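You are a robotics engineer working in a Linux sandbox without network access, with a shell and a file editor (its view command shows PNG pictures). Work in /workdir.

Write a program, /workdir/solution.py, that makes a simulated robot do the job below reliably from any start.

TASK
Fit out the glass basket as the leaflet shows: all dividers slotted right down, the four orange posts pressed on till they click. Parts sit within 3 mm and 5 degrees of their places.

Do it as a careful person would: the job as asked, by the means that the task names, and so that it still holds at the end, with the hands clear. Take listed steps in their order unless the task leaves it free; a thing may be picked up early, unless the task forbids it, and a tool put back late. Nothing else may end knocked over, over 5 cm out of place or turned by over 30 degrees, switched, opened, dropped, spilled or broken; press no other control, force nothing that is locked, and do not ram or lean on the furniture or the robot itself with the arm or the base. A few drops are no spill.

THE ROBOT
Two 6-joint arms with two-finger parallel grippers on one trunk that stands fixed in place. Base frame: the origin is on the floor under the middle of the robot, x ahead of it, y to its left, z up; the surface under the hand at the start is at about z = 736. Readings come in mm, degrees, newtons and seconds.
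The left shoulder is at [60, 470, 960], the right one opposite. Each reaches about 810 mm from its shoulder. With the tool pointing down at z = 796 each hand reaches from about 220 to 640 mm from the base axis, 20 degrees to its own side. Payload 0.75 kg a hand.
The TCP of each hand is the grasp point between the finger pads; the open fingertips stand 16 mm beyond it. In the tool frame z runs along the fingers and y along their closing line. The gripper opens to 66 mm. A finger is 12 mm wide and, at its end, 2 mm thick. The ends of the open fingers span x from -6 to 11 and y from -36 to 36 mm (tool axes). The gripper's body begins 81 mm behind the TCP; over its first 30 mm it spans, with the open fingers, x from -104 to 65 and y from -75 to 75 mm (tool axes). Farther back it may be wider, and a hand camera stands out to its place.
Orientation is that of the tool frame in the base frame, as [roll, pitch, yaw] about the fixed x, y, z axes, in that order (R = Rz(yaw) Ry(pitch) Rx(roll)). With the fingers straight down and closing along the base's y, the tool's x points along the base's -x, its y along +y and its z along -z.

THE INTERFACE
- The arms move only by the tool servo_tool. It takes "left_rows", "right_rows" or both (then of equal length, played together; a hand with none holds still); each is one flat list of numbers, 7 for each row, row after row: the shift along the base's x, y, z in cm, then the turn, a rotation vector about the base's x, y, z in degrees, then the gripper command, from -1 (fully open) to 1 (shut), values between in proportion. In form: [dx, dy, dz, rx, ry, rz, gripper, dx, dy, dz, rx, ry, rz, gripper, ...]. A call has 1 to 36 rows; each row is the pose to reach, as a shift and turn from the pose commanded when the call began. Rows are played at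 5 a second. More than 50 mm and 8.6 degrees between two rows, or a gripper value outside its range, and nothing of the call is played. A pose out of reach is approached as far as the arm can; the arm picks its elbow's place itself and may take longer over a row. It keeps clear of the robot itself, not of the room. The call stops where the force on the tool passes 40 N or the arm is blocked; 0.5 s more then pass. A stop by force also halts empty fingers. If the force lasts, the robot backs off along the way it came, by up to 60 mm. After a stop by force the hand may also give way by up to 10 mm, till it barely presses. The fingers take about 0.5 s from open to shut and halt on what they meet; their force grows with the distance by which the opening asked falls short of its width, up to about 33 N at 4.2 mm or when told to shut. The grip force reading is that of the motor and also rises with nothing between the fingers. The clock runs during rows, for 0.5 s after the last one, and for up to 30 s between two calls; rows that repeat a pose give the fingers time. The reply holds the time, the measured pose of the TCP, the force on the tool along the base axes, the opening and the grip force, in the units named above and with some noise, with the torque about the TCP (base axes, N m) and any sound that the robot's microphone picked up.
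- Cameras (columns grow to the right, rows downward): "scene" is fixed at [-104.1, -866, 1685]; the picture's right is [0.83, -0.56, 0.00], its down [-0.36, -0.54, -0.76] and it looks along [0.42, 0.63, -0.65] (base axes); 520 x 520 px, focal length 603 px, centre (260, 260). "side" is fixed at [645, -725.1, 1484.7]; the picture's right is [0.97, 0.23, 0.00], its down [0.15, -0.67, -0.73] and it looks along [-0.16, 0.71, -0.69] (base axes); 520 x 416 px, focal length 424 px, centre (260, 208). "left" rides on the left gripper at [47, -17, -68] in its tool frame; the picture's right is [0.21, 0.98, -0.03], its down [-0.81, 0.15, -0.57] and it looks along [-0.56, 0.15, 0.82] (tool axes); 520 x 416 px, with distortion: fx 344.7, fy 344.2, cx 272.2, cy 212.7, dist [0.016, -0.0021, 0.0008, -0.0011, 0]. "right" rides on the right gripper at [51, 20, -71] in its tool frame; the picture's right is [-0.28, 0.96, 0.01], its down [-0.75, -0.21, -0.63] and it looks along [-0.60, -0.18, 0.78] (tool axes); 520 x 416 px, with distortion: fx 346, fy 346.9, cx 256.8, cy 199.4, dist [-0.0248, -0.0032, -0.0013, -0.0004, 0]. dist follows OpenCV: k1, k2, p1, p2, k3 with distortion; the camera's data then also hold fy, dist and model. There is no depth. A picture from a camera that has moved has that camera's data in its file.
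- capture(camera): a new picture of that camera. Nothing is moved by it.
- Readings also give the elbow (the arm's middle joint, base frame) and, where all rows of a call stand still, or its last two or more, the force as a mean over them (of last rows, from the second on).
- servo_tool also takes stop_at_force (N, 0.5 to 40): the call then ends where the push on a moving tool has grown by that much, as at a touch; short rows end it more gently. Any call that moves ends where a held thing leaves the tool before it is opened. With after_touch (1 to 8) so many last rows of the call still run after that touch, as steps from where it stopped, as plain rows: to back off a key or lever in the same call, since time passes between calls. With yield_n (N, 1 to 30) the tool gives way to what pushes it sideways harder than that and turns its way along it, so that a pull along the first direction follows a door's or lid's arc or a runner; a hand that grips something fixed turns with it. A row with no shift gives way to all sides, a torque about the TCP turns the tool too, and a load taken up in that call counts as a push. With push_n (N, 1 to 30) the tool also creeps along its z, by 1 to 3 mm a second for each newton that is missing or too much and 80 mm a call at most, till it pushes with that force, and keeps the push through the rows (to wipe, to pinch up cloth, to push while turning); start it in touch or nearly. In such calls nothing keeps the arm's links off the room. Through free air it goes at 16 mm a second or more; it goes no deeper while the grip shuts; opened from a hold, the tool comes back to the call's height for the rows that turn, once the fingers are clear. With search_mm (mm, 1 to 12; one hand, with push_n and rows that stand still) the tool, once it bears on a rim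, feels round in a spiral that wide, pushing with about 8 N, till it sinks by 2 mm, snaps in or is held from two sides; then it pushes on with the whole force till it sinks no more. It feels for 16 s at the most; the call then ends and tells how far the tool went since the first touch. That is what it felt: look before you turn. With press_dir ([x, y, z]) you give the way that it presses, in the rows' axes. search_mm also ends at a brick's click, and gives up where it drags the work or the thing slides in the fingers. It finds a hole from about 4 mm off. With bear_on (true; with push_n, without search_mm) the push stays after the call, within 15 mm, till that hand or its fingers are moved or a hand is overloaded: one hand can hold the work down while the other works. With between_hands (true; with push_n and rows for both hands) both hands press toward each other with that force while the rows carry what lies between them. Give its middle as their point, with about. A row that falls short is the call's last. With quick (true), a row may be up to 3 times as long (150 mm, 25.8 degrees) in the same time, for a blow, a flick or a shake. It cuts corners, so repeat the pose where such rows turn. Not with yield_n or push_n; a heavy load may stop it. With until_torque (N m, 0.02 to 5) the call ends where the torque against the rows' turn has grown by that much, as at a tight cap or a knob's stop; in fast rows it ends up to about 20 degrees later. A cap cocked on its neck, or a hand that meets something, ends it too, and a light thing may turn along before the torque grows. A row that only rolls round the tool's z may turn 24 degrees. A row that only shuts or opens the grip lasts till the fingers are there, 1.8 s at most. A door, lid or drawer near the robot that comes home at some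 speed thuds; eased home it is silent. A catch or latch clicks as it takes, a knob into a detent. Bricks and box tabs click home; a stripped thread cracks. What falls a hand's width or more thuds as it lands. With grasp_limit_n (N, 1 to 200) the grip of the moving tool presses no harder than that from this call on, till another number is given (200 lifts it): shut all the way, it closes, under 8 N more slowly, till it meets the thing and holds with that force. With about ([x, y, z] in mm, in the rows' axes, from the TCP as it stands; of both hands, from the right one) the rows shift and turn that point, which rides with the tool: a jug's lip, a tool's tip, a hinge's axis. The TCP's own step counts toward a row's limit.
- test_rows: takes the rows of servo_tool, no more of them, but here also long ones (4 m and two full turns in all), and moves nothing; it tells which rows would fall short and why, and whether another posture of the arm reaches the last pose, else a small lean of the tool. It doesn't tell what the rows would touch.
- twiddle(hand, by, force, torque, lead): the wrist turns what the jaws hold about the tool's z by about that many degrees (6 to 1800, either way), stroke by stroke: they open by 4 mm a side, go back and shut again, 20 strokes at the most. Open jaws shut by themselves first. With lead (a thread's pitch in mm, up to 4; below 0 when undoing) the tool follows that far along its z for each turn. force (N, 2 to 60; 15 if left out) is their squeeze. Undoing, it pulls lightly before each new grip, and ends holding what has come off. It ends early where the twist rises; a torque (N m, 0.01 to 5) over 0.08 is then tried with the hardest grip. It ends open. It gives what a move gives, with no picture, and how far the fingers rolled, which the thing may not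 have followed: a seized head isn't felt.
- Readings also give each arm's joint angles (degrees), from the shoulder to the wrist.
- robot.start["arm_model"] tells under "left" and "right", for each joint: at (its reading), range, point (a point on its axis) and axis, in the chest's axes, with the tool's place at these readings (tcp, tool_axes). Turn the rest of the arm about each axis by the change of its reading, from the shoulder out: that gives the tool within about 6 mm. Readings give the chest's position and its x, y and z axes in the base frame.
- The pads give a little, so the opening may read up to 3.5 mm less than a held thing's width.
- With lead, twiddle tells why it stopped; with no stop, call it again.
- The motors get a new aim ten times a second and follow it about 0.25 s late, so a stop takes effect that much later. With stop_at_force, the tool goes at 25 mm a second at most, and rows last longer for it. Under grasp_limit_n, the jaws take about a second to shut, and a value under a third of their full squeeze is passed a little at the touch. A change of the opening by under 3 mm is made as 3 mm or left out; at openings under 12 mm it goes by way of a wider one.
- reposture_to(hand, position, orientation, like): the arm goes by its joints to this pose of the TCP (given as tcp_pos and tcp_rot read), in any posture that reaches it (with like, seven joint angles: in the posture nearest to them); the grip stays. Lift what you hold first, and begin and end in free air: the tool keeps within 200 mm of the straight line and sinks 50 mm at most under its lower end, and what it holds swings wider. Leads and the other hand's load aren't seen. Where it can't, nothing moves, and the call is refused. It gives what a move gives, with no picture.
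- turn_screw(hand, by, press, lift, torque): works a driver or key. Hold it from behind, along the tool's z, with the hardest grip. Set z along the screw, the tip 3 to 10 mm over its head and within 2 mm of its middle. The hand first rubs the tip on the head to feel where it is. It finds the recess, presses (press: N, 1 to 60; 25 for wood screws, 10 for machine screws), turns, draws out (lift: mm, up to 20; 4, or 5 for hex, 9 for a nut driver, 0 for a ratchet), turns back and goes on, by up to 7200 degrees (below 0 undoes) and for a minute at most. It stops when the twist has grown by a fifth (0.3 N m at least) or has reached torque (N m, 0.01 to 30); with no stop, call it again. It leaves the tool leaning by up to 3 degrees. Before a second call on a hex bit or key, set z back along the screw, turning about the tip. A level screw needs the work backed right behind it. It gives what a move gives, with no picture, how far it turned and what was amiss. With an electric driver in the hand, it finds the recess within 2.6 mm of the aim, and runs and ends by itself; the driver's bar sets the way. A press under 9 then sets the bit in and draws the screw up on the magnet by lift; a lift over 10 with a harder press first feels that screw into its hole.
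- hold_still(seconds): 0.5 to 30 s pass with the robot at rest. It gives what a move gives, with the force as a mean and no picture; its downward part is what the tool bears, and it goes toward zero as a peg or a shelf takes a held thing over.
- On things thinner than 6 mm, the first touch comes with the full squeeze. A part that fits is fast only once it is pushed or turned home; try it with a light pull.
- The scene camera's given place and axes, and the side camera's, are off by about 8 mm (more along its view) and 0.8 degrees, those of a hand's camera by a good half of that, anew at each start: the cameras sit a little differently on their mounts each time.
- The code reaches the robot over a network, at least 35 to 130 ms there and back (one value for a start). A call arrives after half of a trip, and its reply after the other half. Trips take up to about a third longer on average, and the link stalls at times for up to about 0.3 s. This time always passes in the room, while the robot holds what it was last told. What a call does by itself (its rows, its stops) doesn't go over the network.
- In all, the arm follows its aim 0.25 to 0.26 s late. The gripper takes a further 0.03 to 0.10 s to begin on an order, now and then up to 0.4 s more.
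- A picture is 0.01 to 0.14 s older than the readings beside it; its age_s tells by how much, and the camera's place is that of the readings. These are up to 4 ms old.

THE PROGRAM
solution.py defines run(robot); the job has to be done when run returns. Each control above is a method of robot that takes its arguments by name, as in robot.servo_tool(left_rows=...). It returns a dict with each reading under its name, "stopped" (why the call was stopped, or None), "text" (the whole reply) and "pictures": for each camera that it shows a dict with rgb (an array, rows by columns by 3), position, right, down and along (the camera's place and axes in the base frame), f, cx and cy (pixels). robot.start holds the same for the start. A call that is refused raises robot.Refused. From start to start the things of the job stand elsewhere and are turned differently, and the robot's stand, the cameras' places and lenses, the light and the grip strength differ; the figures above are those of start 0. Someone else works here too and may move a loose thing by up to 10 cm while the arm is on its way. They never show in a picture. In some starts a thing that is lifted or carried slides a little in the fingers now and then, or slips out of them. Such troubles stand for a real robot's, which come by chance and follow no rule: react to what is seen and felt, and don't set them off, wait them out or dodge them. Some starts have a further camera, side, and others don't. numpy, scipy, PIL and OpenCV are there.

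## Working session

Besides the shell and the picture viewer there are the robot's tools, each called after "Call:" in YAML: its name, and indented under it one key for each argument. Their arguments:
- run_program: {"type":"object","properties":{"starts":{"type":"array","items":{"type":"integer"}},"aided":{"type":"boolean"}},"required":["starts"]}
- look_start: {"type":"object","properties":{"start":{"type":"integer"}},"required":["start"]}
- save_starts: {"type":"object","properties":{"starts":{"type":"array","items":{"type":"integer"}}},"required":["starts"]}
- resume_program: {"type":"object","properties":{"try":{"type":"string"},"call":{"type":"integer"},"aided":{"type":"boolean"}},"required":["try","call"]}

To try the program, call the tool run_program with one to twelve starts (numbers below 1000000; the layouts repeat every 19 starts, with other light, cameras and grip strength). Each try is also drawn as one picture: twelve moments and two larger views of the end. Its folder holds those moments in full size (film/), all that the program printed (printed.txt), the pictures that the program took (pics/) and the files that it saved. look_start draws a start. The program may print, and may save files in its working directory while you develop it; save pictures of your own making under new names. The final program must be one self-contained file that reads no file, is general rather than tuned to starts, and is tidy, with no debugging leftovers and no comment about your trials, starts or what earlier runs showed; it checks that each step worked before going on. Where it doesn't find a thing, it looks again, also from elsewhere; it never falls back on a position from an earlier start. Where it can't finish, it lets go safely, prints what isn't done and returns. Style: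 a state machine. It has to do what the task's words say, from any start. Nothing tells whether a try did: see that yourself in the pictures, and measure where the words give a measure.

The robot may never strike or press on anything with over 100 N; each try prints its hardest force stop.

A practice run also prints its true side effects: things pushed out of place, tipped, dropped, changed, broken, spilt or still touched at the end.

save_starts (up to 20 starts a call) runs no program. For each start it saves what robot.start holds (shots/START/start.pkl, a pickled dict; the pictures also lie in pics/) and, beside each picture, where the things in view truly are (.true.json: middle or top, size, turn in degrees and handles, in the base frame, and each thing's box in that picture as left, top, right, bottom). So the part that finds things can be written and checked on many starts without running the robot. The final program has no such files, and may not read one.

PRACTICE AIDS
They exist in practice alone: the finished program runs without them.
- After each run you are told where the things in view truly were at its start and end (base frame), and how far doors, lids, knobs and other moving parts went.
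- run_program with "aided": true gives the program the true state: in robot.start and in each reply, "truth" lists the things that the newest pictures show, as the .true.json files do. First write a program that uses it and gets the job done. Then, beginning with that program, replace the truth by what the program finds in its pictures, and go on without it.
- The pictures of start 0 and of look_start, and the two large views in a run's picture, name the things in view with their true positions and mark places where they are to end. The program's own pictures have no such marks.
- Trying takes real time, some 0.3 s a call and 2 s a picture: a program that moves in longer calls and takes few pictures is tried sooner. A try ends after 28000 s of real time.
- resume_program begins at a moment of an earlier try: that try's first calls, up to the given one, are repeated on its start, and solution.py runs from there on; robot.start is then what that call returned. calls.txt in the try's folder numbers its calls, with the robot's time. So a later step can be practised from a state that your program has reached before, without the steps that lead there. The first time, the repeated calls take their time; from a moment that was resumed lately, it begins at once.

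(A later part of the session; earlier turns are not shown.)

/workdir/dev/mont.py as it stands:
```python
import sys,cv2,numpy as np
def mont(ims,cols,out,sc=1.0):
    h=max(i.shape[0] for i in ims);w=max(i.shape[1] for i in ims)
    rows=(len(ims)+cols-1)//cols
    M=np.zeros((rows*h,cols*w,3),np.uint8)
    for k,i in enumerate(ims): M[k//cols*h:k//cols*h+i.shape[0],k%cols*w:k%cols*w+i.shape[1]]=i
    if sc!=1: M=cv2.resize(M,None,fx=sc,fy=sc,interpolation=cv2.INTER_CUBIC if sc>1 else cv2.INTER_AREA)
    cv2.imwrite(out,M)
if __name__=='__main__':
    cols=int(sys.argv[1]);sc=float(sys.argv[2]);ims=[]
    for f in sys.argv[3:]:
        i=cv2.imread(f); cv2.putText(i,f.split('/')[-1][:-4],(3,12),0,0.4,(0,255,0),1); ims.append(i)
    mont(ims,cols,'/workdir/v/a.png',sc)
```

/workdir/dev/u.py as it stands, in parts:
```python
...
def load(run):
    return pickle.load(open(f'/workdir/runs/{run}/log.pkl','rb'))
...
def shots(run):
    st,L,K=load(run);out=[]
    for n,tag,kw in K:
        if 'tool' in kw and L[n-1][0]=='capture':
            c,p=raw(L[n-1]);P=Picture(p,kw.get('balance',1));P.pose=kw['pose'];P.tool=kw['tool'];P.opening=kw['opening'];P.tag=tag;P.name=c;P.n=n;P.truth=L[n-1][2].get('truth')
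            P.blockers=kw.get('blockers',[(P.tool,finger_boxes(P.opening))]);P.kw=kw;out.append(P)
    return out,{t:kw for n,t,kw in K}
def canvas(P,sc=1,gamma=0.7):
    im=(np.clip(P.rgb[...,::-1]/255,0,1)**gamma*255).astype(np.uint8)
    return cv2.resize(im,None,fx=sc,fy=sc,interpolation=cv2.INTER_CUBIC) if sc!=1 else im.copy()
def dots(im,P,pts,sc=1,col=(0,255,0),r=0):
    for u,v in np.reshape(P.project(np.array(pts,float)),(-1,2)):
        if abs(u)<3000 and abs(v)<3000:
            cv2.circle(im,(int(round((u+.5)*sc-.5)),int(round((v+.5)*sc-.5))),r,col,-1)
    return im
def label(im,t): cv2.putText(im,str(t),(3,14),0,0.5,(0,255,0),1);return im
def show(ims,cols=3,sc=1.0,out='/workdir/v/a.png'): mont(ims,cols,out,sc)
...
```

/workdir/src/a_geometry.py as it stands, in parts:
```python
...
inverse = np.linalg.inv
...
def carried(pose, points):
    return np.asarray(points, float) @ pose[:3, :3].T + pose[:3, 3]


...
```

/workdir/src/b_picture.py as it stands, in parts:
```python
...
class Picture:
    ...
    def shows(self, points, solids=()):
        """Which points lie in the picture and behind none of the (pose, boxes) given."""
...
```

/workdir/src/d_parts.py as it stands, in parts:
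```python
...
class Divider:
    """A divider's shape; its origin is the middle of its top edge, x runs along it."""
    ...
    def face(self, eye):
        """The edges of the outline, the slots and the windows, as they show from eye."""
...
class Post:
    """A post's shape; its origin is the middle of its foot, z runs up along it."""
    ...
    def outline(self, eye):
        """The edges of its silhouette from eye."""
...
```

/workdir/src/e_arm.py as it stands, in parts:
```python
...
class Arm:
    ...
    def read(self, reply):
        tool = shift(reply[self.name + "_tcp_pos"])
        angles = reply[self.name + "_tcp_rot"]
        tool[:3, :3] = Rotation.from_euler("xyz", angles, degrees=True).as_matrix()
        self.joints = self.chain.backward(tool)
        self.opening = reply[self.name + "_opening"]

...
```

```bash
cd /workdir && cat vm.py; cat dev/u.py | head -70; grep -v "REPLY" runs/017_start7/notes.txt | sed -n '/^\[426\]/,/^\[437\]/p' | cut -c1-200; sed -n '427,437p' runs/017_start7/calls.txt | cut -c1-200; ls runs/017_start7 runs/017_start7/film
```

```text
# montage across runs: python3 vm.py [s0.8] run:n,n-m ...
exec(open('dev/u.py').read())
sel=sys.argv[1:];sc=1.0;cols=3
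if sel[0].startswith('s'): sc=float(sel[0][1:]);sel=sel[1:];cols=int(3.2/sc)
ims=[]
for a in sel:
    run,ns=a.split(':');run=run.replace('/','_start')
    S,K=shots(run);st,L,KK=load(run);k=K['basket']['scale'] if 'basket' in K else 1
    want=lambda n:any((int(a.split('-')[0])<=n<=int(a.split('-')[-1])) for a in ns.split(','))
    for P in S:
        if not want(P.n): continue
        im=canvas(P)
        for n,tag,kw in KK:
            if tag in('held','seated') and 0<=n-P.n<=1:
                part=Post(k) if kw['colour']=='orange' else Divider(kw['colour'],k);eye=carried(inverse(kw['pose']),P.eye)
                e=part.outline(eye) if kw['colour']=='orange' else part.face(eye) if tag=='held' and abs(eye[1])>40 else part.top
                P.blockers=P.blockers[:2];p=carried(kw['pose'],e[:,0]);dots(im,P,p[P.shows(p)],col=(0,255,0))
        ims.append(label(im,f'{run} {P.n} {P.name}'))
show(ims,min(cols,len(ims)),sc)
import pickle,numpy as np,cv2,sys,glob,json,time
sys.path.insert(0,'/workdir/dev')
from mont import mont
np.set_printoptions(precision=2,suppress=True,linewidth=200)
def note(*a): print(*[f"{x:.2f}" if isinstance(x,(float,np.floating)) else x for x in a])
def keep(*a,**k): pass
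for _f in sorted(glob.glob('/workdir/src/*.py')): exec(compile(open(_f).read(),_f,'exec'))
def load(run):
    return pickle.load(open(f'/workdir/runs/{run}/log.pkl','rb'))
def raw(entry):
    c,p=list(entry[2]['pictures'].items())[0]
    return c,dict(p,rgb=cv2.imdecode(p['rgb'],1))
def shots(run):
    st,L,K=load(run);out=[]
    for n,tag,kw in K:
        if 'tool' in kw and L[n-1][0]=='capture':
            c,p=raw(L[n-1]);P=Picture(p,kw.get('balance',1));P.pose=kw['pose'];P.tool=kw['tool'];P.opening=kw['opening'];P.tag=tag;P.name=c;P.n=n;P.truth=L[n-1][2].get('truth')
            P.blockers=kw.get('blockers',[(P.tool,finger_boxes(P.opening))]);P.kw=kw;out.append(P)
    return out,{t:kw for n,t,kw in K}
def canvas(P,sc=1,gamma=0.7):
    im=(np.clip(P.rgb[...,::-1]/255,0,1)**gamma*255).astype(np.uint8)
    return cv2.resize(im,None,fx=sc,fy=sc,interpolation=cv2.INTER_CUBIC) if sc!=1 else im.copy()
def dots(im,P,pts,sc=1,col=(0,255,0),r=0):
    for u,v in np.reshape(P.project(np.array(pts,float)),(-1,2)):
        if abs(u)<3000 and abs(v)<3000:
            cv2.circle(im,(int(round((u+.5)*sc-.5)),int(round((v+.5)*sc-.5))),r,col,-1)
    return im
def label(im,t): cv2.putText(im,str(t),(3,14),0,0.5,(0,255,0),1);return im
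def show(ims,cols=3,sc=1.0,out='/workdir/v/a.png'): mont(ims,cols,out,sc)
def crop(P,c,sc,w=320,gamma=1.0):
    u,v=P.project(np.array(c,float))
    M=np.array([[sc,0,w/2-u*sc],[0,sc,w/2-v*sc]])
    im=cv2.warpAffine(canvas(P,1,gamma),M,(w,w),flags=cv2.INTER_CUBIC)
    def d(pts,col=(0,255,0),r=1):
        for p in P.project(pts): cv2.circle(im,tuple(int(a) for a in np.clip(np.round(M@[*p,1]),-999,9999)),r,col,-1)
    return im,d
ring=lambda r,z,n=12:np.array([[r*np.cos(a),r*np.sin(a),z] for a in np.arange(n)*2*np.pi/n])
def layout(s):
    out=[]
    for n in range(s,60,19):
        for f in glob.glob(f'/workdir/shots/{n}/pics/*.true.json'):
            for t in json.load(open(f))['things']:
                if not any(o['name']==t['name'] and norm(np.subtract(o['centre'],t['centre']))<8 for o in out): out.append(t)
    return out
class Fake:
    def __init__(s,n): s.start=pickle.load(open(f'/workdir/shots/{n}/start.pkl','rb'))
[426] basket [-0.07  0.23  0.36]
[426] seated 0.82 -1.36 [166, 166]
[426] ==== blue divider 4 from the front
[426] plan 3.22 right [-66.48   0.   -17.29] 5.00 [ 466.36 -292.04  778.18]
[430] fallen followed 0.30 [-0.06 -0.   -0.01  0.48 -0.63 -1.51]
[436] TROUBLE picking stopped in row 1 (right hand): the force on the tool passed its limit at 44 N (the readings are from after the stop); the commanded pose is now the measured one 
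[457] basket [-0.04 -0.08 -0.46]
[466] divider grey 0.73 [449.56 223.67 807.67] 6.35 0.34
[466] post [333.6  334.62   4.37] [0.96 0.96 0.96 0.96]
[466] post [582.4  357.32   4.28] [0.96 0.96 0.96 0.96]
[475] divider blue 2.85 [ 473.22 -254.07  806.85] 3.33 0.35
[475] divider grey 0.93 [686.17 -96.48 807.68] 15.56 0.56
[475] post [ 354.95 -295.86    4.11] [0.96 0.96 0.89 0.  ]
[475] post [ 598.61 -270.64    4.06] [0.96 0.96 0.96 0.96]
[475] found ['orange', 'orange', 'grey', 'orange', 'orange']
[475] seated 0.46 -2.40 [114, 84, 111, 117, 94, 128, 122, 101]
[475] seated 0.46 -2.40 [114, 84, 111, 117, 94, 128, 122, 101]
[475] fallen 0.73 [ 471.74 -230.12   18.94] [0.   0.89 0.47] -86.90
[475] ==== blue divider 4 from the front
[475] plan 2.99 right [-65.98   0.   -16.57] 10.00 [ 473.18 -256.67  776.56]
[478] fallen followed 0.25 [-0.1  -0.01  0.   -0.2   0.48  0.58]
[478] TROUBLE picking the part is no longer where it was 
[499] basket [ 0.02 -0.22  0.01]
[508] divider grey 0.77 [391.08 226.13 807.85] 4.93 0.39
[508] divider grey 0.81 [603.38 243.71 807.71] 4.56 0.43
[508] post [225.42  79.71   4.01] [0.88 0.68 0.   0.  ]
[508] post [333.54 334.74   4.3 ] [0.96 0.96 0.96 0.96]
[508] post [582.69 357.31   4.14] [0.96 0.96 0.96 0.96]
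[508] post [225.44  78.24   4.  ] [0.78 0.69 0.   0.  ]
[508] post [334.46 613.32   3.99] [0.   0.   0.78 0.83]
[517] post [ 239.27 -123.66    4.01] [0.69 0.7  0.   0.  ]
[517] post [ 354.69 -295.91    4.2 ] [0.96 0.96 0.92 0.8 ]
[517] post [ 598.52 -270.54    4.05] [0.96 0.96 0.96 0.96]
[517] found ['orange', 'orange', 'orange', 'orange']
[517] seated 0.37 4.20 [112, 80, 109, 115, 98, 125, 124, 99]
[517] seated 0.47 8.80 [112, 80, 109, 115, 98, 125, 124, 99]
[517] fallen 0.75 [ 471.83 -229.81   19.91] [ 0.   -0.87  0.49] -86.79
[517] ==== blue divider 4 from the front
[517] plan 2.94 right [-65.48   0.   -15.86] 15.00 [ 473.3  -256.04  778.14]
[520] fallen followed 0.25 [-0.08  0.08 -0.05 -0.29  1.17  1.41]
[533] at part [ 0.52 -0.15 -1.04  4.91 -3.24 10.46]
[534] TROUBLE picking stopped in row 1 (right hand): the force on the tool passed its limit at 57 N (the readings are from after the stop); the commanded pose is now the measured one 
[556] is_at True [(3398, 0.37), (2883, 0.45)]
[556] is_at False [(3411, 0.65), (1560, 0.93), (1302, 0.95)]
[556] basket [-1.02  1.06 10.54]
[565] post [333.57 334.61   4.27] [0.96 0.96 0.96 0.96]
[565] post [582.91 357.31   4.22] [0.94 0.96 0.96 0.96]
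[574] divider blue 2.97 [ 459.75 -227.96  807.61] 4.15 0.31
[574] post [ 361.52 -272.59    4.09] [0.96 0.96 0.91 0.  ]
[574] post [ 604.68 -241.73    4.11] [0.96 0.96 0.96 0.96]
[574] found ['orange', 'orange', 'orange', 'orange']
[574] seated 0.38 5.42 [94, 88, 109, 114, 86, 122, 118, 101]
[574] seated 0.41 4.99 [94, 88, 109, 114, 86, 122, 118, 101]
[574] fallen 0.77 [ 477.23 -203.37   18.5 ] [-0.    0.87  0.49] -85.87
[574] ==== blue divider 4 from the front
[574] plan 2.95 right [-65.98   0.   -16.57] 10.00 [ 479.11 -229.47  776.9 ]
[577] fallen followed 0.39 [-0.1   0.07 -0.04 -0.23  1.61  2.36]
[590] at part [ 0.27 -0.82 -1.12  6.74 -8.74  7.41]
[591] shut 3.10 [ 0.87 -0.88 -1.49  9.24 -6.64 10.52]
[593] carry strain 2.28
[593] meet [400.     0.   973.64] 0.65 [129.98  -0.   -12.71] -30.00 35.27 0 0
[597] in fingers 0.39 5 [  0.16   2.24   0.17   7.61   0.03 -23.21]
[602] at part [-0.24 -0.06 -0.06  0.36 -0.82  0.5 ]
[603] shut 3.40 [-0.24 -0.06 -0.06  0.05 -0.53  0.1 ]
[605] carry strain 0
[612] in fingers 0.82 1 [-0.02 -0.15  0.02  3.31  0.06 -0.97]
[612] is_at True [(47, 0.22), (218, 0.2)]
[612] is_at False [(37, 0.8), (157, 0.97), (70, 0.86)]
[612] basket [-1.12  1.09 24.76]
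[614] over slot [-0.11 -0.04  0.14  0.42  0.69 -0.15]
[617] in fingers 0.80 1 [0.18 0.1  0.01 0.37 0.2  0.81]
[617] basket [-0.27  0.03  0.02]
[617] entry [0.89 2.06] -11.15 -10.34
[618] down [-0.2  -0.29  0.45  0.84 -0.98 -0.6 ] [-8.3, 4.7, 10.4]
[623] basket [ 0.08  0.78 -0.45]
[623] seated 0.80 -0.41 [157, 166]
[623] ==== far left post
[623] plan 0.08 left [ 1.93  0.   28.96] 25.00 [582.91 357.31 747.86]
[627] post followed 0.96 [ 0.   -0.   -0.    4.08  5.12  0.  ]
[632] at part [ 0.37 -0.01  0.28 -0.39  0.58  0.15]
[633] shut 20.40 [ 0.37  0.12  0.24 -0.99  0.18 -0.93]
[638] DROPPED orange [590.09 357.43  86.77]
[638] TROUBLE picking on purpose 
[660] basket [ 0.08 -0.24 -0.21]
[669] post [333.96 349.48   4.32] [0.96 0.96 0.96 0.96]
[669] post [585.79 360.02   4.19] [0.96 0.96 0.96 0.96]
[678] post [ 373.94 -256.76    4.16] [0.96 0.96 0.92 0.  ]
[678] post [ 618.16 -235.47    4.17] [0.96 0.96 0.96 0.96]
[678] found ['orange', 'orange', 'orange', 'orange']
[678] ==== far left post
[678] plan 0.08 left [ 1.93  0.   28.96] 25.00 [585.79 360.02 747.84]
[682] post followed 0.96 [-0.   -0.    0.   -0.03 -0.06  0.02]
[686] at part [ 0.16  0.17  0.05 -0.15  0.14 -1.11]
[687] shut 20.60 [ 0.23  0.11  0.19  0.05  0.15 -1.32]
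[689] carry strain 0.00
[694] in fingers 0.91 1 [-0.03 -0.43 -0.   -0.02  0.21  0.98]
[694] basket [0.01 0.09 0.16]
[695] over peg [-0.14 -0.05 -0.06 -0.12  0.28  0.27]
[698] in fingers 0.90 1 [-0.09 -1.14 -0.    0.41  0.1  -0.26]
[698] basket [-0.03  0.2  -0.11]
[698] entry [0.07 0.06] -8.32 -7.93
[699] press 22 [0.9, -0.2, 21.6]
[702] in fingers 0.90 1 [-0.07 -0.49  0.    0.52  0.05 -0.25]
[702] basket [ 0.01 -0.19  0.22]
[702] entry [0.15 0.42] -12.04 -11.69
[703] press 34 [6.4, -2.2, 22.8]
[709] basket [ 0.13 -0.41 -0.26]
[709] seated 0.96 0.46 [0.96 0.96] [-0.13  0.04]
[709] ==== far right post
[709] plan 0.68 right [-0.   0.  29.3] 45.00 [ 618.16 -235.47  747.81]
[713] post followed 0.96 [ 0.   -0.   -0.   -0.2   0.1  -0.03]
[718] at part [ 0.07 -0.07  0.1  -0.93  0.25  0.08]
[719] shut 20.40 [ 0.07 -0.07  0.1  -0.63  0.26 -0.01]
[721] carry strain 0.42
[726] in fingers 0.92 1 [ 0.06 -0.03 -0.   -0.91  0.09  0.75]
[726] basket [-0.03 -0.26  0.35]
[729] over peg [ 0.05 -0.41 -0.33  0.33 -0.43 -0.85]
[732] in fingers 0.92 1 [ 0.05 -0.1   0.    0.37 -0.02 -0.19]
[732] basket [ 0.07 -0.51  0.24]
[732] entry [0.06 0.17] -6.27 -6.21
[733] press 22 [13.0, 9.3, 21.7]
[739] basket [-0.06 -0.27 -0.04]
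[739] seated 0.96 0.50 [0.96 0.96] [ 0.27 -0.79]
[739] ==== near left post
[739] plan 0.10 left [ 1.93  0.   28.96] 25.00 [333.96 349.48 747.96]
[743] post followed 0.96 [-0.   -0.    0.   -0.    0.05 -0.04]
[747] at part [-0.19  0.    0.37 -0.08 -0.34 -1.08]
[748] shut 21.10 [ 0.02  0.2   0.49 -0.5   0.19 -1.49]
[753] DROPPED orange [332.82 354.74 123.93]
[753] TROUBLE picking on purpose 
[775] basket [-0.06  0.42 -0.67]
[784] post [331.82 353.66   4.35] [0.96 0.96 0.96 0.96]
[793] post [ 374.16 -256.53    4.14] [0.96 0.96 0.92 0.  ]
[793] found ['orange', 'orange']
[793] ==== near left post
[793] plan 0.11 left [ 1.93  0.   28.96] 25.00 [331.82 353.66 748.  ]
[797] post followed 0.96 [-0.    0.    0.    0.17  0.07 -0.03]
[802] at part [-0.1   0.09  0.04 -0.71 -0.36 -0.6 ]
[803] shut 20.90 [-0.2  -0.28 -0.3   0.08 -0.66  0.59]
[805] carry strain 0
[810] in fingers 0.91 1 [-0.06 -0.61 -0.   -0.67  0.16 -0.08]
[810] basket [-0.07 -0.01 -0.28]
[811] over peg [ 0.21  0.22 -0.1  -0.2   0.44 -0.07]
[814] in fingers 0.86 1 [ 0.01  0.68 -0.   -1.15  0.06  1.02]
[814] basket [ 0.05 -0.05 -0.18]
[814] entry [1.   0.44] -2.49 -2.38
[815] press 22 [2.7, -4.2, 16.7]
[818] in fingers 0.91 1 [-0.1  -1.52  0.    2.04  0.17 -2.08]
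[818] basket [-0.05 -0.19  0.15]
[818] entry [0.31 0.88] -14.10 -13.96
[819] press 34 [3.0, -3.7, 21.7]
[825] basket [0.14 0.3  0.7 ]
[825] seated 0.96 -0.36 [0.96 0.96] [0.14 0.07]
[825] ==== near right post
[825] plan 0.21 right [ 1.93  0.   28.96] 25.00 [ 374.16 -256.53  747.78]
[829] post followed 0.96 [-0.   -0.   -0.   -0.14 -0.39  0.  ]
[834] at part [ 0.13 -0.15 -0.19  0.34  0.7  -0.14]
[835] shut 20.40 [ 0.22 -0.18  0.05  0.94  1.4   0.17]
[840] DROPPED orange [ 378.07 -246.48   52.01]
[840] TROUBLE picking on purpose 
[862] basket [-0.06 -0.31 -0.19]
[880] divider grey 0.98 [ 632.68 -110.42  807.7 ] 1.78 0.30
[880] post [ 376.57 -246.99    4.1 ] [0.96 0.96 0.93 0.  ]
[880] found ['orange']
[880] ==== near right post
[880] plan 0.18 right [ 1.93  0.   28.96] 25.00 [ 376.57 -246.99  747.74]
[883] post followed 0.96 [-0.   -0.   -0.   -0.14 -0.3  -0.03]
[889] at part [-0.06  0.12 -0.11 -0.67  0.32 -0.64]
[890] shut 20.60 [ 0.    0.3  -0.1  -0.94  0.24  0.18]
[892] carry strain 0.24
[897] in fingers 0.91 1 [ 0.12 -1.34 -0.    0.39 -0.08 -0.24]
[897] basket [ 0.21 -0.04  0.75]
[900] over peg [-0.13 -0.05 -0.05 -0.06  0.38  0.2 ]
[903] in fingers 0.88 1 [-0.07  1.29 -0.   -1.14  0.16  0.55]
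[903] basket [ 0.1  -0.37  0.12]
[903] entry [1.68 0.64] -2.66 -2.50
[904] press 22 [2.1, 6.4, 18.6]
[910] basket [ 0.05 -0.97 -2.24]
[910] seated 0.96 -0.45 [0.96 0.96] [ 0.1  -0.25]
[914] real 1462.96 cpu 258.33
427 702.7 s servo_tool
428 707.4 s servo_tool
429 709.2 s servo_tool
430 709.2 s capture
431 714.0 s servo_tool
432 714.8 s servo_tool
433 715.5 s servo_tool
434 716.7 s servo_tool
435 717.4 s servo_tool
436 718.5 s servo_tool
437 719.7 s servo_tool
runs/017_start7:
calls.txt
film
film.png
log.pkl
notes.txt
pics
printed.txt
solution.py

runs/017_start7/film:
00_0s.png
01_46s.png
02_109s.png
03_154s.png
04_215s.png
05_334s.png
06_470s.png
07_745s.png
08_902s.png
09_1063s.png
10_1311s.png
11_1498s.png
```

```bash
cd /workdir && cat > vf.py <<'EOF'
# montage with the last 'fallen' pose overlaid: python3 vf.py s0.8 run:n,n
exec(open('dev/u.py').read())
sel=sys.argv[1:];sc=1.0;cols=3
if sel[0].startswith('s'): sc=float(sel[0][1:]);sel=sel[1:];cols=int(3.2/sc)
ims=[]
for a in sel:
    run,ns=a.split(':');run=run.replace('/','_start')
    S,K=shots(run);st,L,KK=load(run);k=K['basket']['scale']
    want=lambda n:any((int(a.split('-')[0])<=n<=int(a.split('-')[-1])) for a in ns.split(','))
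    for P in S:
        if not want(P.n): continue
        im=canvas(P)
        f=[(abs(n-P.n),kw) for n,tag,kw in KK if tag=='fallen' and kw['pose'] is not None and -20<P.n-n<40]
        if f:
            kw=min(f,key=lambda x:x[0])[1]
            part=Post(k) if kw['colour']=='orange' else Divider(kw['colour'],k);eye=carried(inverse(kw['pose']),P.eye)
            e=part.outline(eye) if kw['colour']=='orange' else part.face(eye)
            P.blockers=P.blockers[:2];p=carried(kw['pose'],e[:,0]);dots(im,P,p[P.shows(p)],col=(0,255,0))
        ims.append(label(im,f'{run} {P.n} {P.name}'))
show(ims,min(cols,len(ims)),sc)
EOF
python3 vf.py s0.8 017/7:398-402,430,471-475,478,520,577
```

```text
(no output)
```

View /workdir/v/a.png

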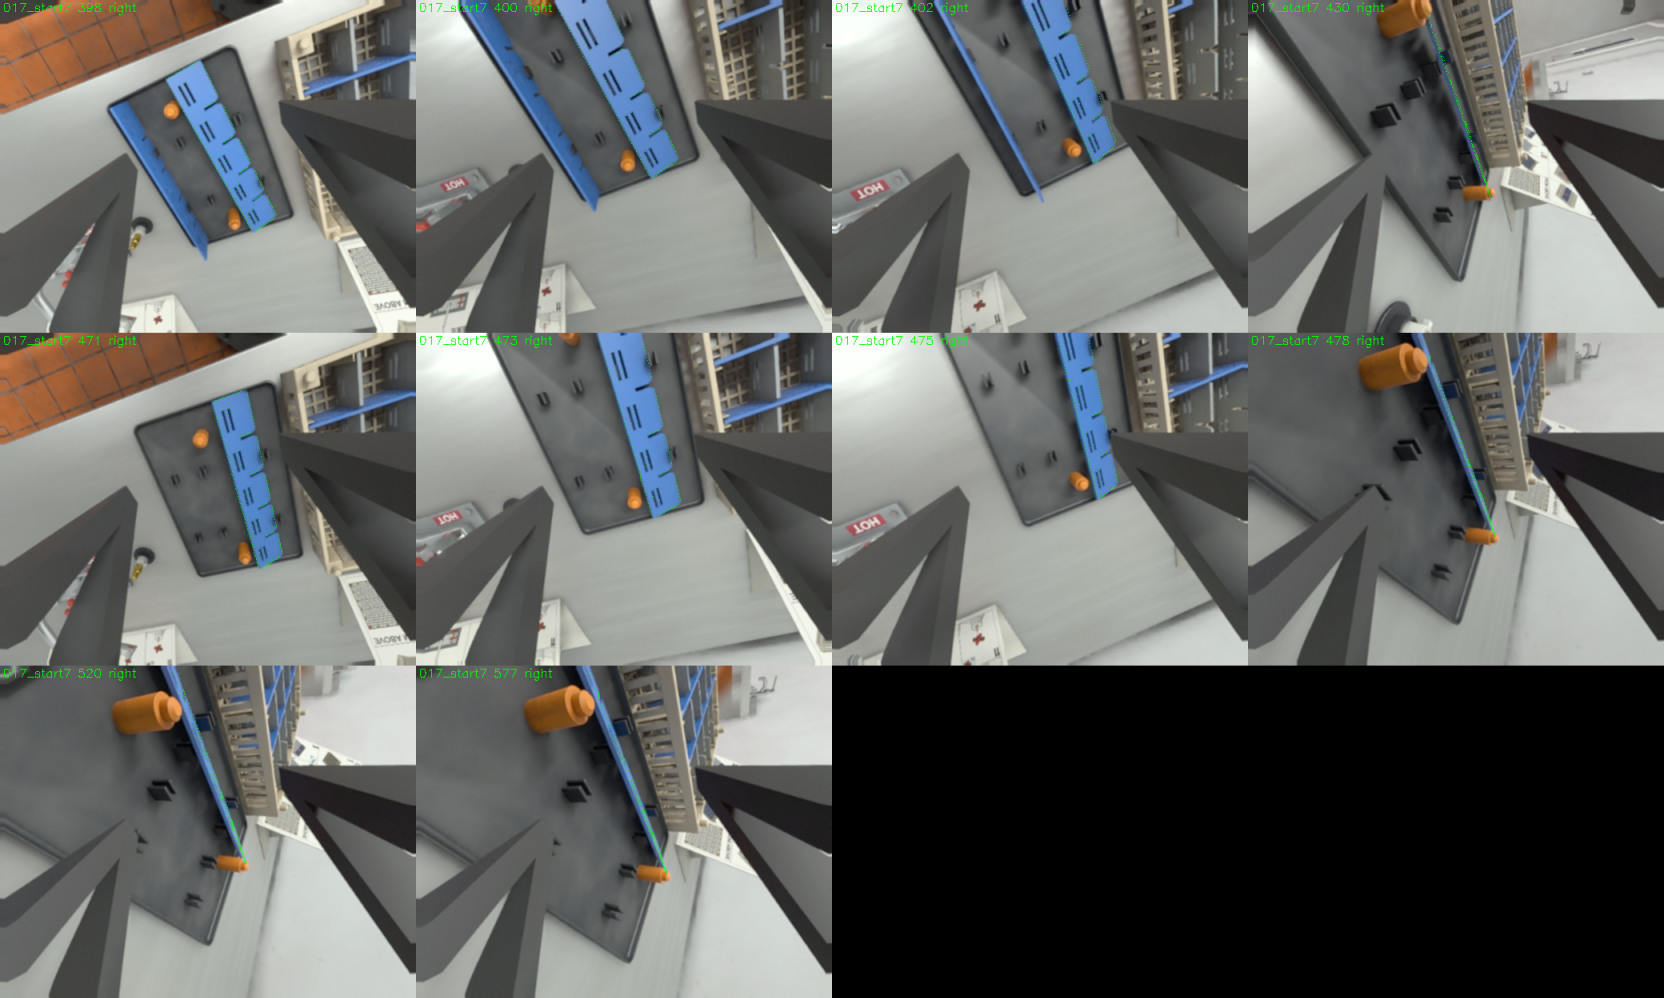

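```bash
cd /workdir && sed -i "s/'orange'/o/g; s/'grey'/g/g; s/'blue'/b/g" /tmp/n*.txt; cut -c1-100 /tmp/n14.txt
```

```text
[57] found [b, g, g, b, o, o, b, g, g, b, o, o]
[57] ==== grey divider 1 from the left
[65] shut 3.20 [ 0.22 -0.18 -0.05  0.57  0.25 -0.92]
[70] DROPPED grey [469.58 386.53 171.88]
[109] found [g, b, b, o, o, b, g, g, b, o, o]
[113] TROUBLE picking the part is no longer where it was 
[152] found [b, g, b, o, b, g, g, b, o, o]
[152] fallen 0.67 [362.13 106.    -0.71] [0.2  0.03 0.98] 98.33
[155] fallen followed 0.06 [ 0.02 -0.11 -0.22  0.91  2.25 -0.02]
[159] shut 0.00 [-0.17 -0.24 -0.5   2.26 -1.91 -0.69]
[159] TROUBLE picking the fingers missed the part 
[199] found [b, g, b, o, o, b, g, g, b, o, o]
[199] ==== grey divider 2 from the left
[207] shut 3.20 [ 0.08 -0.03 -0.16 -0.91 -0.24 -0.51]
[213] DROPPED grey [520.29 165.18 199.01]
[252] found [b, b, o, o, b, g, g, b, o, o]
[252] ==== grey divider 3 from the left
[258] shut 3.20 [-0.03 -0.2   0.42 -0.21 -0.77 -1.42]
[263] DROPPED grey [ 482.93 -269.52  118.03]
[303] found [b, b, o, o, b, g, b, o, o]
[303] ==== grey divider 4 from the left
[312] shut 13.20 [ 0.92 -1.38 -0.19  3.99  3.77  6.95]
[312] TROUBLE picking the fingers missed the part 
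[353] found [b, b, o, o, b, g, b, o, o]
[353] ==== grey divider 4 from the left
[363] shut 13.20 [ 0.93 -1.35 -0.19  3.42  3.03  7.76]
[363] TROUBLE picking the fingers missed the part 
[404] found [b, b, o, o, b, g, o, o]
[404] ==== grey divider 4 from the left
[413] shut 12.40 [ 0.93 -1.23 -0.65  3.17  2.74  7.5 ]
[413] TROUBLE picking the fingers missed the part 
[454] found [b, b, o, o, b, g, o, o]
[454] ==== grey divider 4 from the left
[461] TROUBLE picking stop r 1 (right hand):  46 N 
[500] found [b, b, o, o, b, g, o, o]
[500] ==== grey divider 4 from the left
[509] shut 13.00 [ 1.1  -1.22 -0.06  2.7   2.82  8.1 ]
[509] TROUBLE picking the fingers missed the part 
[509] SKIP grey divider 4 from the left
[550] found [b, b, o, o, b, g, o, o]
[554] TROUBLE picking the part is no longer where it was 
[593] found [b, b, o, o, b, g, o, o]
[600] shut 0.00 [ 0.08 -0.    0.31  0.35 -0.74 -0.35]
[600] TROUBLE picking the fingers missed the part 
[640] found [b, b, o, o, b, g, o, o]
[640] fallen 0.43 [ 464.89 -455.08   17.22] [-0.    0.76  0.65] 90.28
[640] ==== blue divider 1 from the front
[648] shut 3.20 [-0.12 -0.04 -0.2   0.28 -2.22  0.57]
[665] TROUBLE choosing a part is missing 
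[704] found [b, o, o, b, g, o]
[711] shut 0.00 [ 0.12  0.04 -0.14  0.57  0.48  0.18]
[711] TROUBLE picking the fingers missed the part 
[751] found [b, o, o, b, g, o, o]
[751] ==== blue divider 3 from the front
[760] shut 2.80 [ 0.34 -0.4   0.37 -0.15  0.43  0.22]
[765] DROPPED blue [ 464.4  -391.15  170.2 ]
[804] found [b, o, o, g, o, o]
[811] shut 0.00 [ 0.21 -0.37 -0.15  1.08  0.26 -0.52]
[811] TROUBLE picking the fingers missed the part 
[851] found [b, o, o, g, o, o]
[851] ==== blue divider 4 from the front
[859] shut 3.20 [-0.07  0.11 -0.16  0.62  0.62 -0.34]
[880] ==== far left post
[891] shut 19.60 [-0.44  0.4   0.64 -0.84  0.41 -1.23]
[909] ==== far right post
[913] TROUBLE picking the part is no longer where it was 
[952] found [g, o, o]
[952] fallen 0.88 [330.27 284.57  25.85] [-1.   -0.01  0.02] -90.30
[952] ==== far right post
[955] TROUBLE picking the part is no longer where it was 
[994] found [o, g, o, o]
[994] ==== far right post
[1000] TROUBLE picking stop r 1 (right hand):  49 N 
[1040] found [g, o, o]
[1040] fallen 0.89 [331.17 285.08  25.32] [-1.    0.   -0.01] -92.13
[1040] ==== far right post
[1049] TROUBLE picking stop r 1 (right hand):  48 N 
[1090] found [g, o, o]
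[1090] fallen 0.87 [330.02 284.27  24.02] [-1.   -0.01  0.01] -88.64
[1090] ==== far right post
[1102] shut 19.60 [-0.35 -0.24 -0.06  0.33  1.35  3.  ]
[1128] ==== near left post
[1132] TROUBLE picking the part is no longer where it was 
[1172] found [g, o]
[1172] fallen 0.88 [330.42 284.56  26.04] [-1.   -0.01  0.02] -90.24
[1172] ==== near left post
[1175] TROUBLE picking the part is no longer where it was 
[1215] found [o, g, o]
[1215] ==== near left post
[1223] TROUBLE picking stop r 1 (left hand):  49 N 
[1262] found [g, o]
[1262] fallen 0.87 [332.63 285.42  25.12] [-1.    0.   -0.01] -92.46
[1262] ==== near left post
[1270] TROUBLE picking stop r 5 (right hand):  49 N 
[1310] found [g, g, o]
[1310] fallen 0.87 [331.63 284.58  23.66] [-1.   -0.    0.01] -88.67
[1310] ==== near left post
[1318] TROUBLE picking stop r 5 (right hand):  46 N 
[1318] SKIP near left post
[1358] found [g, o]
[1358] ==== near right post
[1371] shut 19.80 [ 0.14  0.26 -1.18  3.41 -2.25 -0.64]
```

```bash
cd /workdir && python3 vf.py s0.8 017/14:95-101,113,124-128,155,297-303,306-307
```

```text
(no output)
```

View /workdir/v/a.png

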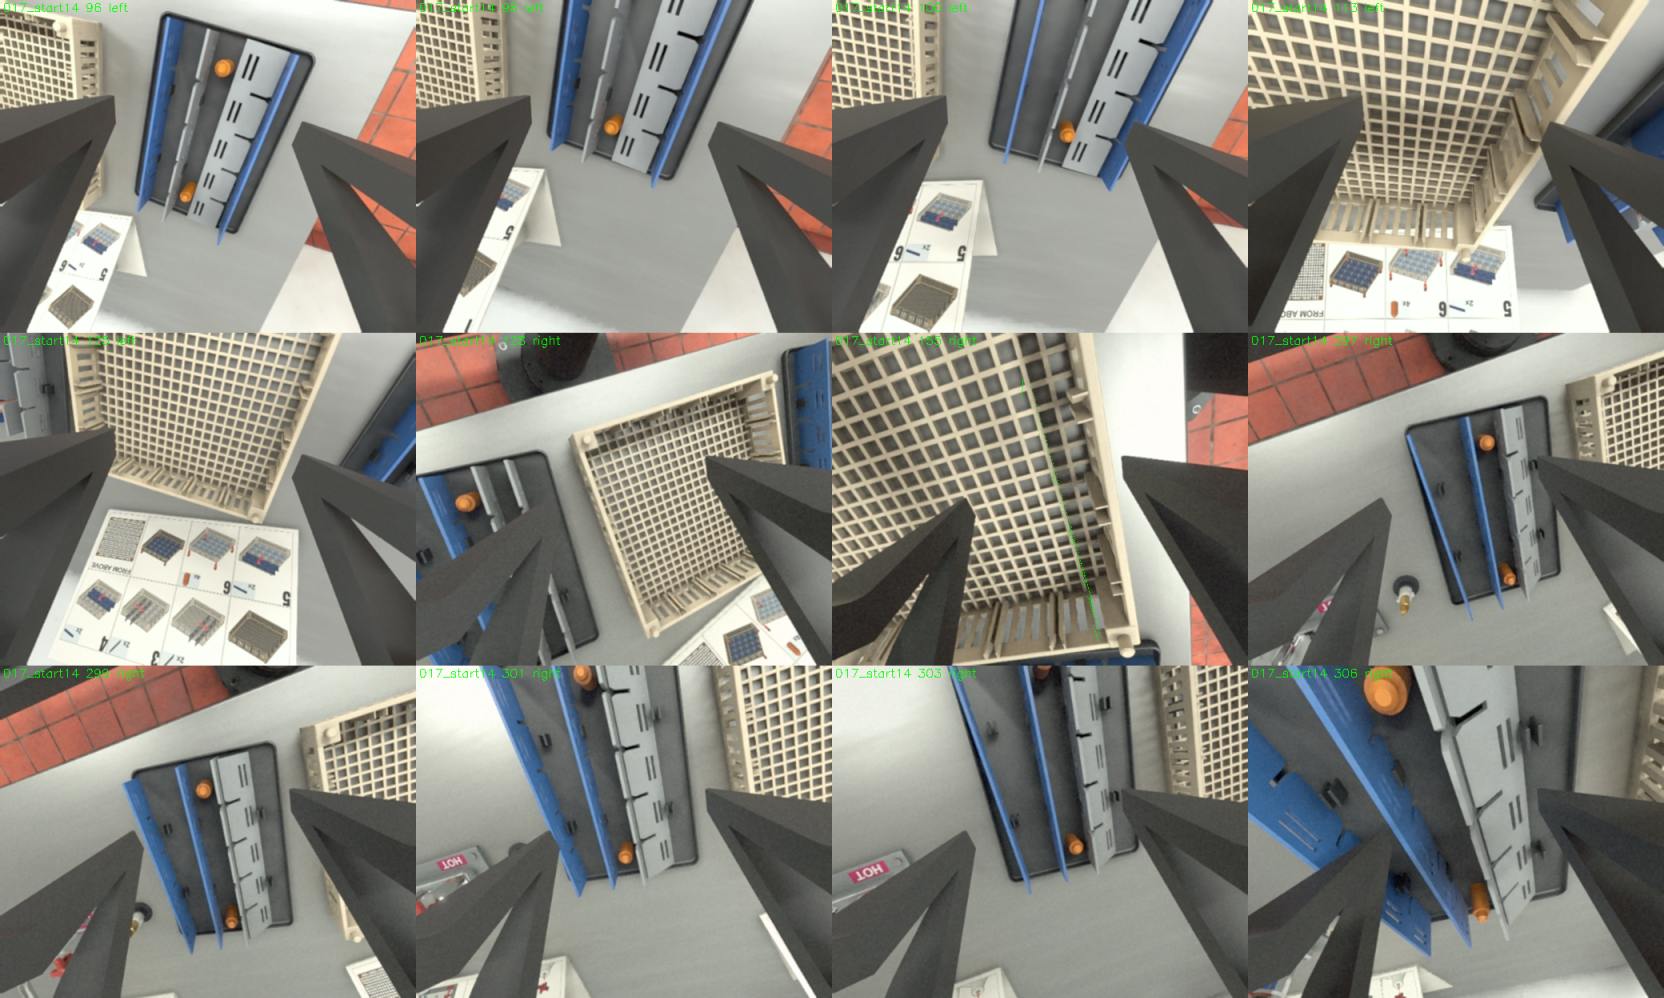

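```bash
cd /workdir && for s in 12 16; do echo == $s; grep -v "====" /tmp/n$s.txt | grep -vE "shut (3|19|20|21)\." | cut -c1-90; done; grep -E "^\[(109|152|199|252|550|593|704|804)\] seated" runs/017_start14/notes.txt | cut -c1-30 | tr '\n' ';'
```

```text
== 12
[57] found [g, g, g, g, o, o, b, b, b, b, o, o]
[99] DROPPED grey [450.95 283.67 200.75]
[138] found [g, g, g, o, o, b, b, b, b, o, o]
[204] DROPPED grey [446.63 321.39 135.43]
[243] found [g, o, o, b, b, b, b, o, o]
[253] meet [400.     0.   964.38] 0.15 [ 64.38  -0.   -13.71] -30.00 34.58 0 0
[352] DROPPED blue [ 568.98 -333.1   199.  ]
[391] found [o, o, b, b, o, o]
[399] meet [400.     0.   964.38] 0.55 [131.77  -0.   -14.14] -20.00 30.36 0 0
[434] meet [400.     0.   964.38] 0.58 [131.77  -0.   -14.14] -20.00 29.39 0 0
[438] DROPPED blue [409.16  -7.02 220.94]
[477] found [o, o, o, o]
[477] fallen 0.80 [380.42  -1.64  72.65] [0.01 1.   0.03] -178.36
[480] fallen followed 0.70 [ 0.05 -0.    0.04  0.06  0.4  -1.  ]
[484] shut 59.30 [-0.09 -0.08 -0.06  0.15 -0.65  0.21]
[486] meet [400.   -40.   964.38] -2.15 [-132.27    0.    -14.86] 15.00 51.57 0 0
[496] meet [400.     0.   964.38] 0.16 [ 64.38  -0.   -13.71] -30.00 54.62 0 0
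[541] DROPPED orange [561.08 372.76  88.7 ]
[581] found [o, o, o, o]
[621] DROPPED orange [ 669.37 -273.44   67.6 ]
[661] found [o, o]
[661] fallen 0.88 [ 686.27 -197.6    19.2 ] [-1.    0.02  0.02] 110.63
[716] TROUBLE choosing no part is in reach for the near right post 
[755] found []
[755] fallen 0.89 [ 686.19 -197.49   19.41] [-1.    0.02  0.02] 111.02
[755] TROUBLE choosing no part is in reach for the near right post 
[793] found []
[793] fallen 0.89 [ 688.02 -196.82   16.51] [-1.    0.01 -0.06] 106.56
[793] TROUBLE choosing no part is in reach for the near right post 
[831] found []
[831] fallen 0.89 [ 686.73 -197.78   18.6 ] [-1.   -0.01  0.01] 110.41
[831] TROUBLE choosing no part is in reach for the near right post 
[869] found []
[869] fallen 0.89 [ 686.9  -196.59   18.08] [-1.    0.01  0.07] 112.98
[869] TROUBLE choosing no part is in reach for the near right post 
[869] SKIP near right post
[907] found []
== 16
[57] found [b, g, g, b, o, o, b, g, g, b, o, o]
[70] DROPPED grey [484.72 155.41 206.98]
[109] found [b, g, b, o, o, b, g, g, b, o, o]
[109] fallen 0.64 [473.38 190.71  10.32] [0.   0.95 0.32] 99.75
[195] fallen followed 0.23 [ 0.01 -0.05  0.    0.44  0.18 -0.79]
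[195] TROUBLE picking the part is no longer where it was 
[234] found [b, b, o, o, b, b, o, o]
[234] fallen 0.63 [473.4  190.41  10.72] [-0.01 -0.95  0.33] 99.73
[238] fallen followed 0.24 [ 0.02 -0.08  0.04  0.35  0.57 -0.92]
[238] TROUBLE picking the part is no longer where it was 
[277] found [b, b, o, o, b, b, o, o]
[277] fallen 0.69 [473.35 190.76  10.87] [0.   0.95 0.3 ] 99.75
[281] fallen followed 0.24 [ 0.01 -0.05  0.02  0.29  0.37 -1.19]
[295] shut 18.10 [-1.23 -0.51 -0.9   1.08 -4.52  3.65]
[295] TROUBLE picking the fingers missed the part 
[335] found [b, b, o, o, b, b, o, o]
[335] fallen 0.71 [472.71 208.24  13.82] [-0.05 -0.89  0.46] 95.22
[339] fallen followed 0.08 [ 0.   -0.03 -0.01 -0.09 -0.37  0.59]
[352] shut 33.80 [-1.   -0.26 -0.76  0.69 -4.28  4.23]
[352] TROUBLE picking the fingers missed the part 
[392] found [b, o, o, b, b, o, o]
[392] fallen 0.61 [512.5   60.79  36.85] [-0.    0.03  1.  ] -80.60
[396] fallen followed 0.30 [-0.11 -0.   -0.03  1.   -0.41  0.61]
[410] meet [400.     0.   977.89] 0.20 [ 62.42  -0.   -13.  ] -35.00 32.10 0 0
[440] TROUBLE checking the part is not home 
[440] SKIP grey divider 4 from the left
[479] found [b, o, o, b, b, o, o]
[479] fallen 0.50 [404.64 273.61  17.89] [-0.01  0.88  0.47] 99.32
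[504] TROUBLE checking the part is not home 
[543] found [b, o, o, b, o, o]
[566] TROUBLE slotting the left arm fell short 
[606] found [b, o, o, b, o, o]
[626] TROUBLE slotting the left arm fell short 
[666] found [b, o, o, b, o, o]
[687] TROUBLE slotting the left arm fell short 
[727] found [b, o, o, b, o, o]
[749] TROUBLE slotting the left arm fell short 
[789] found [b, o, o, b, o, o]
[812] TROUBLE slotting the left arm fell short 
[109] seated 0.60 3.95 [134, 1;[152] seated 0.53 2.67 [134, 1;[152] seated 0.53 3.04 [134, 1;[199] seated 0.55 -0.54 [134, ;[252] seated 0.65 -0.23 [134, ;[550] seated 0.50 10.33 [166, ;[550] seated 0.65 15.32 [166, ;[593] seated 0.31 2.96 [166, 1;[593] seated 0.59 42.66 [166, ;[704] seated 0.44 6.30 [118, 9;[704] seated 0.56 17.10 [118, ;[804] seated 0.53 -0.50 [126, ;[804] seated 0.56 17.44 [126, ;
```

```bash
cd /workdir && grep -E "^\[(2[789].|3[345].|39.|4[0-4].|5[0-6].)\] (plan|at part|entry|down|seated)" runs/017_start16/notes.txt | cut -c1-90; python3 vf.py s0.8 017/16:262-266,281,320-322,339,377,396 017/14:939-941,955
```

```text
[277] seated 0.43 1.49 [33, 34, 44, 40, 134, 134, 104, 97]
[277] seated 0.47 19.55 [33, 34, 44, 40, 134, 134, 104, 97]
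[277] plan 36.00 left [-58.88 -12.68 -29.57] -15.00 [468.58 218.56 767.65]
[294] at part [-0.99 -0.66 -0.75  1.88 -4.84  9.86]
[335] seated 0.50 0.89 [37, 42, 44, 69, 134, 134, 100, 88]
[335] seated 0.49 4.25 [37, 42, 44, 69, 134, 134, 100, 88]
[335] plan 27.70 left [-62.92 -14.   -29.57] 0.00 [470.31 234.45 775.19]
[351] at part [-1.19 -1.21 -0.06  3.28 -5.29  9.34]
[392] seated 0.46 0.95 [35, 45, 42, 39, 134, 134, 104, 93]
[392] seated 0.53 42.89 [35, 45, 42, 39, 134, 134, 104, 93]
[407] at part [ 0.13 -0.01 -0.18  0.11  0.67  2.61]
[420] at part [ 0.1  -0.21  0.09 -0.02 -0.04  1.22]
[434] entry [0.23 0.71] -15.17 -13.13
[435] down [ 0.51 -0.52 -0.25  1.47  3.21 -0.69] [-8.3, -4.8, 15.9]
[440] seated 0.17 2.18 [131, 82]
[440] seated 0.72 10.96 [131, 82]
[504] seated 0.34 3.38 [166, 124]
[504] seated 0.71 34.55 [166, 124]
[543] seated 0.60 11.89 [166, 166, 0, 27, 166, 164, 18, 0]
[551] at part [ 0.23  0.03 -0.3   0.39 -0.23 -0.55]
[564] entry [1.29 0.45] -14.34 -12.75
[565] down [-1.64 -1.31  0.35  4.9  -6.27 17.65] [-7.9, 9.3, 26.1]
```

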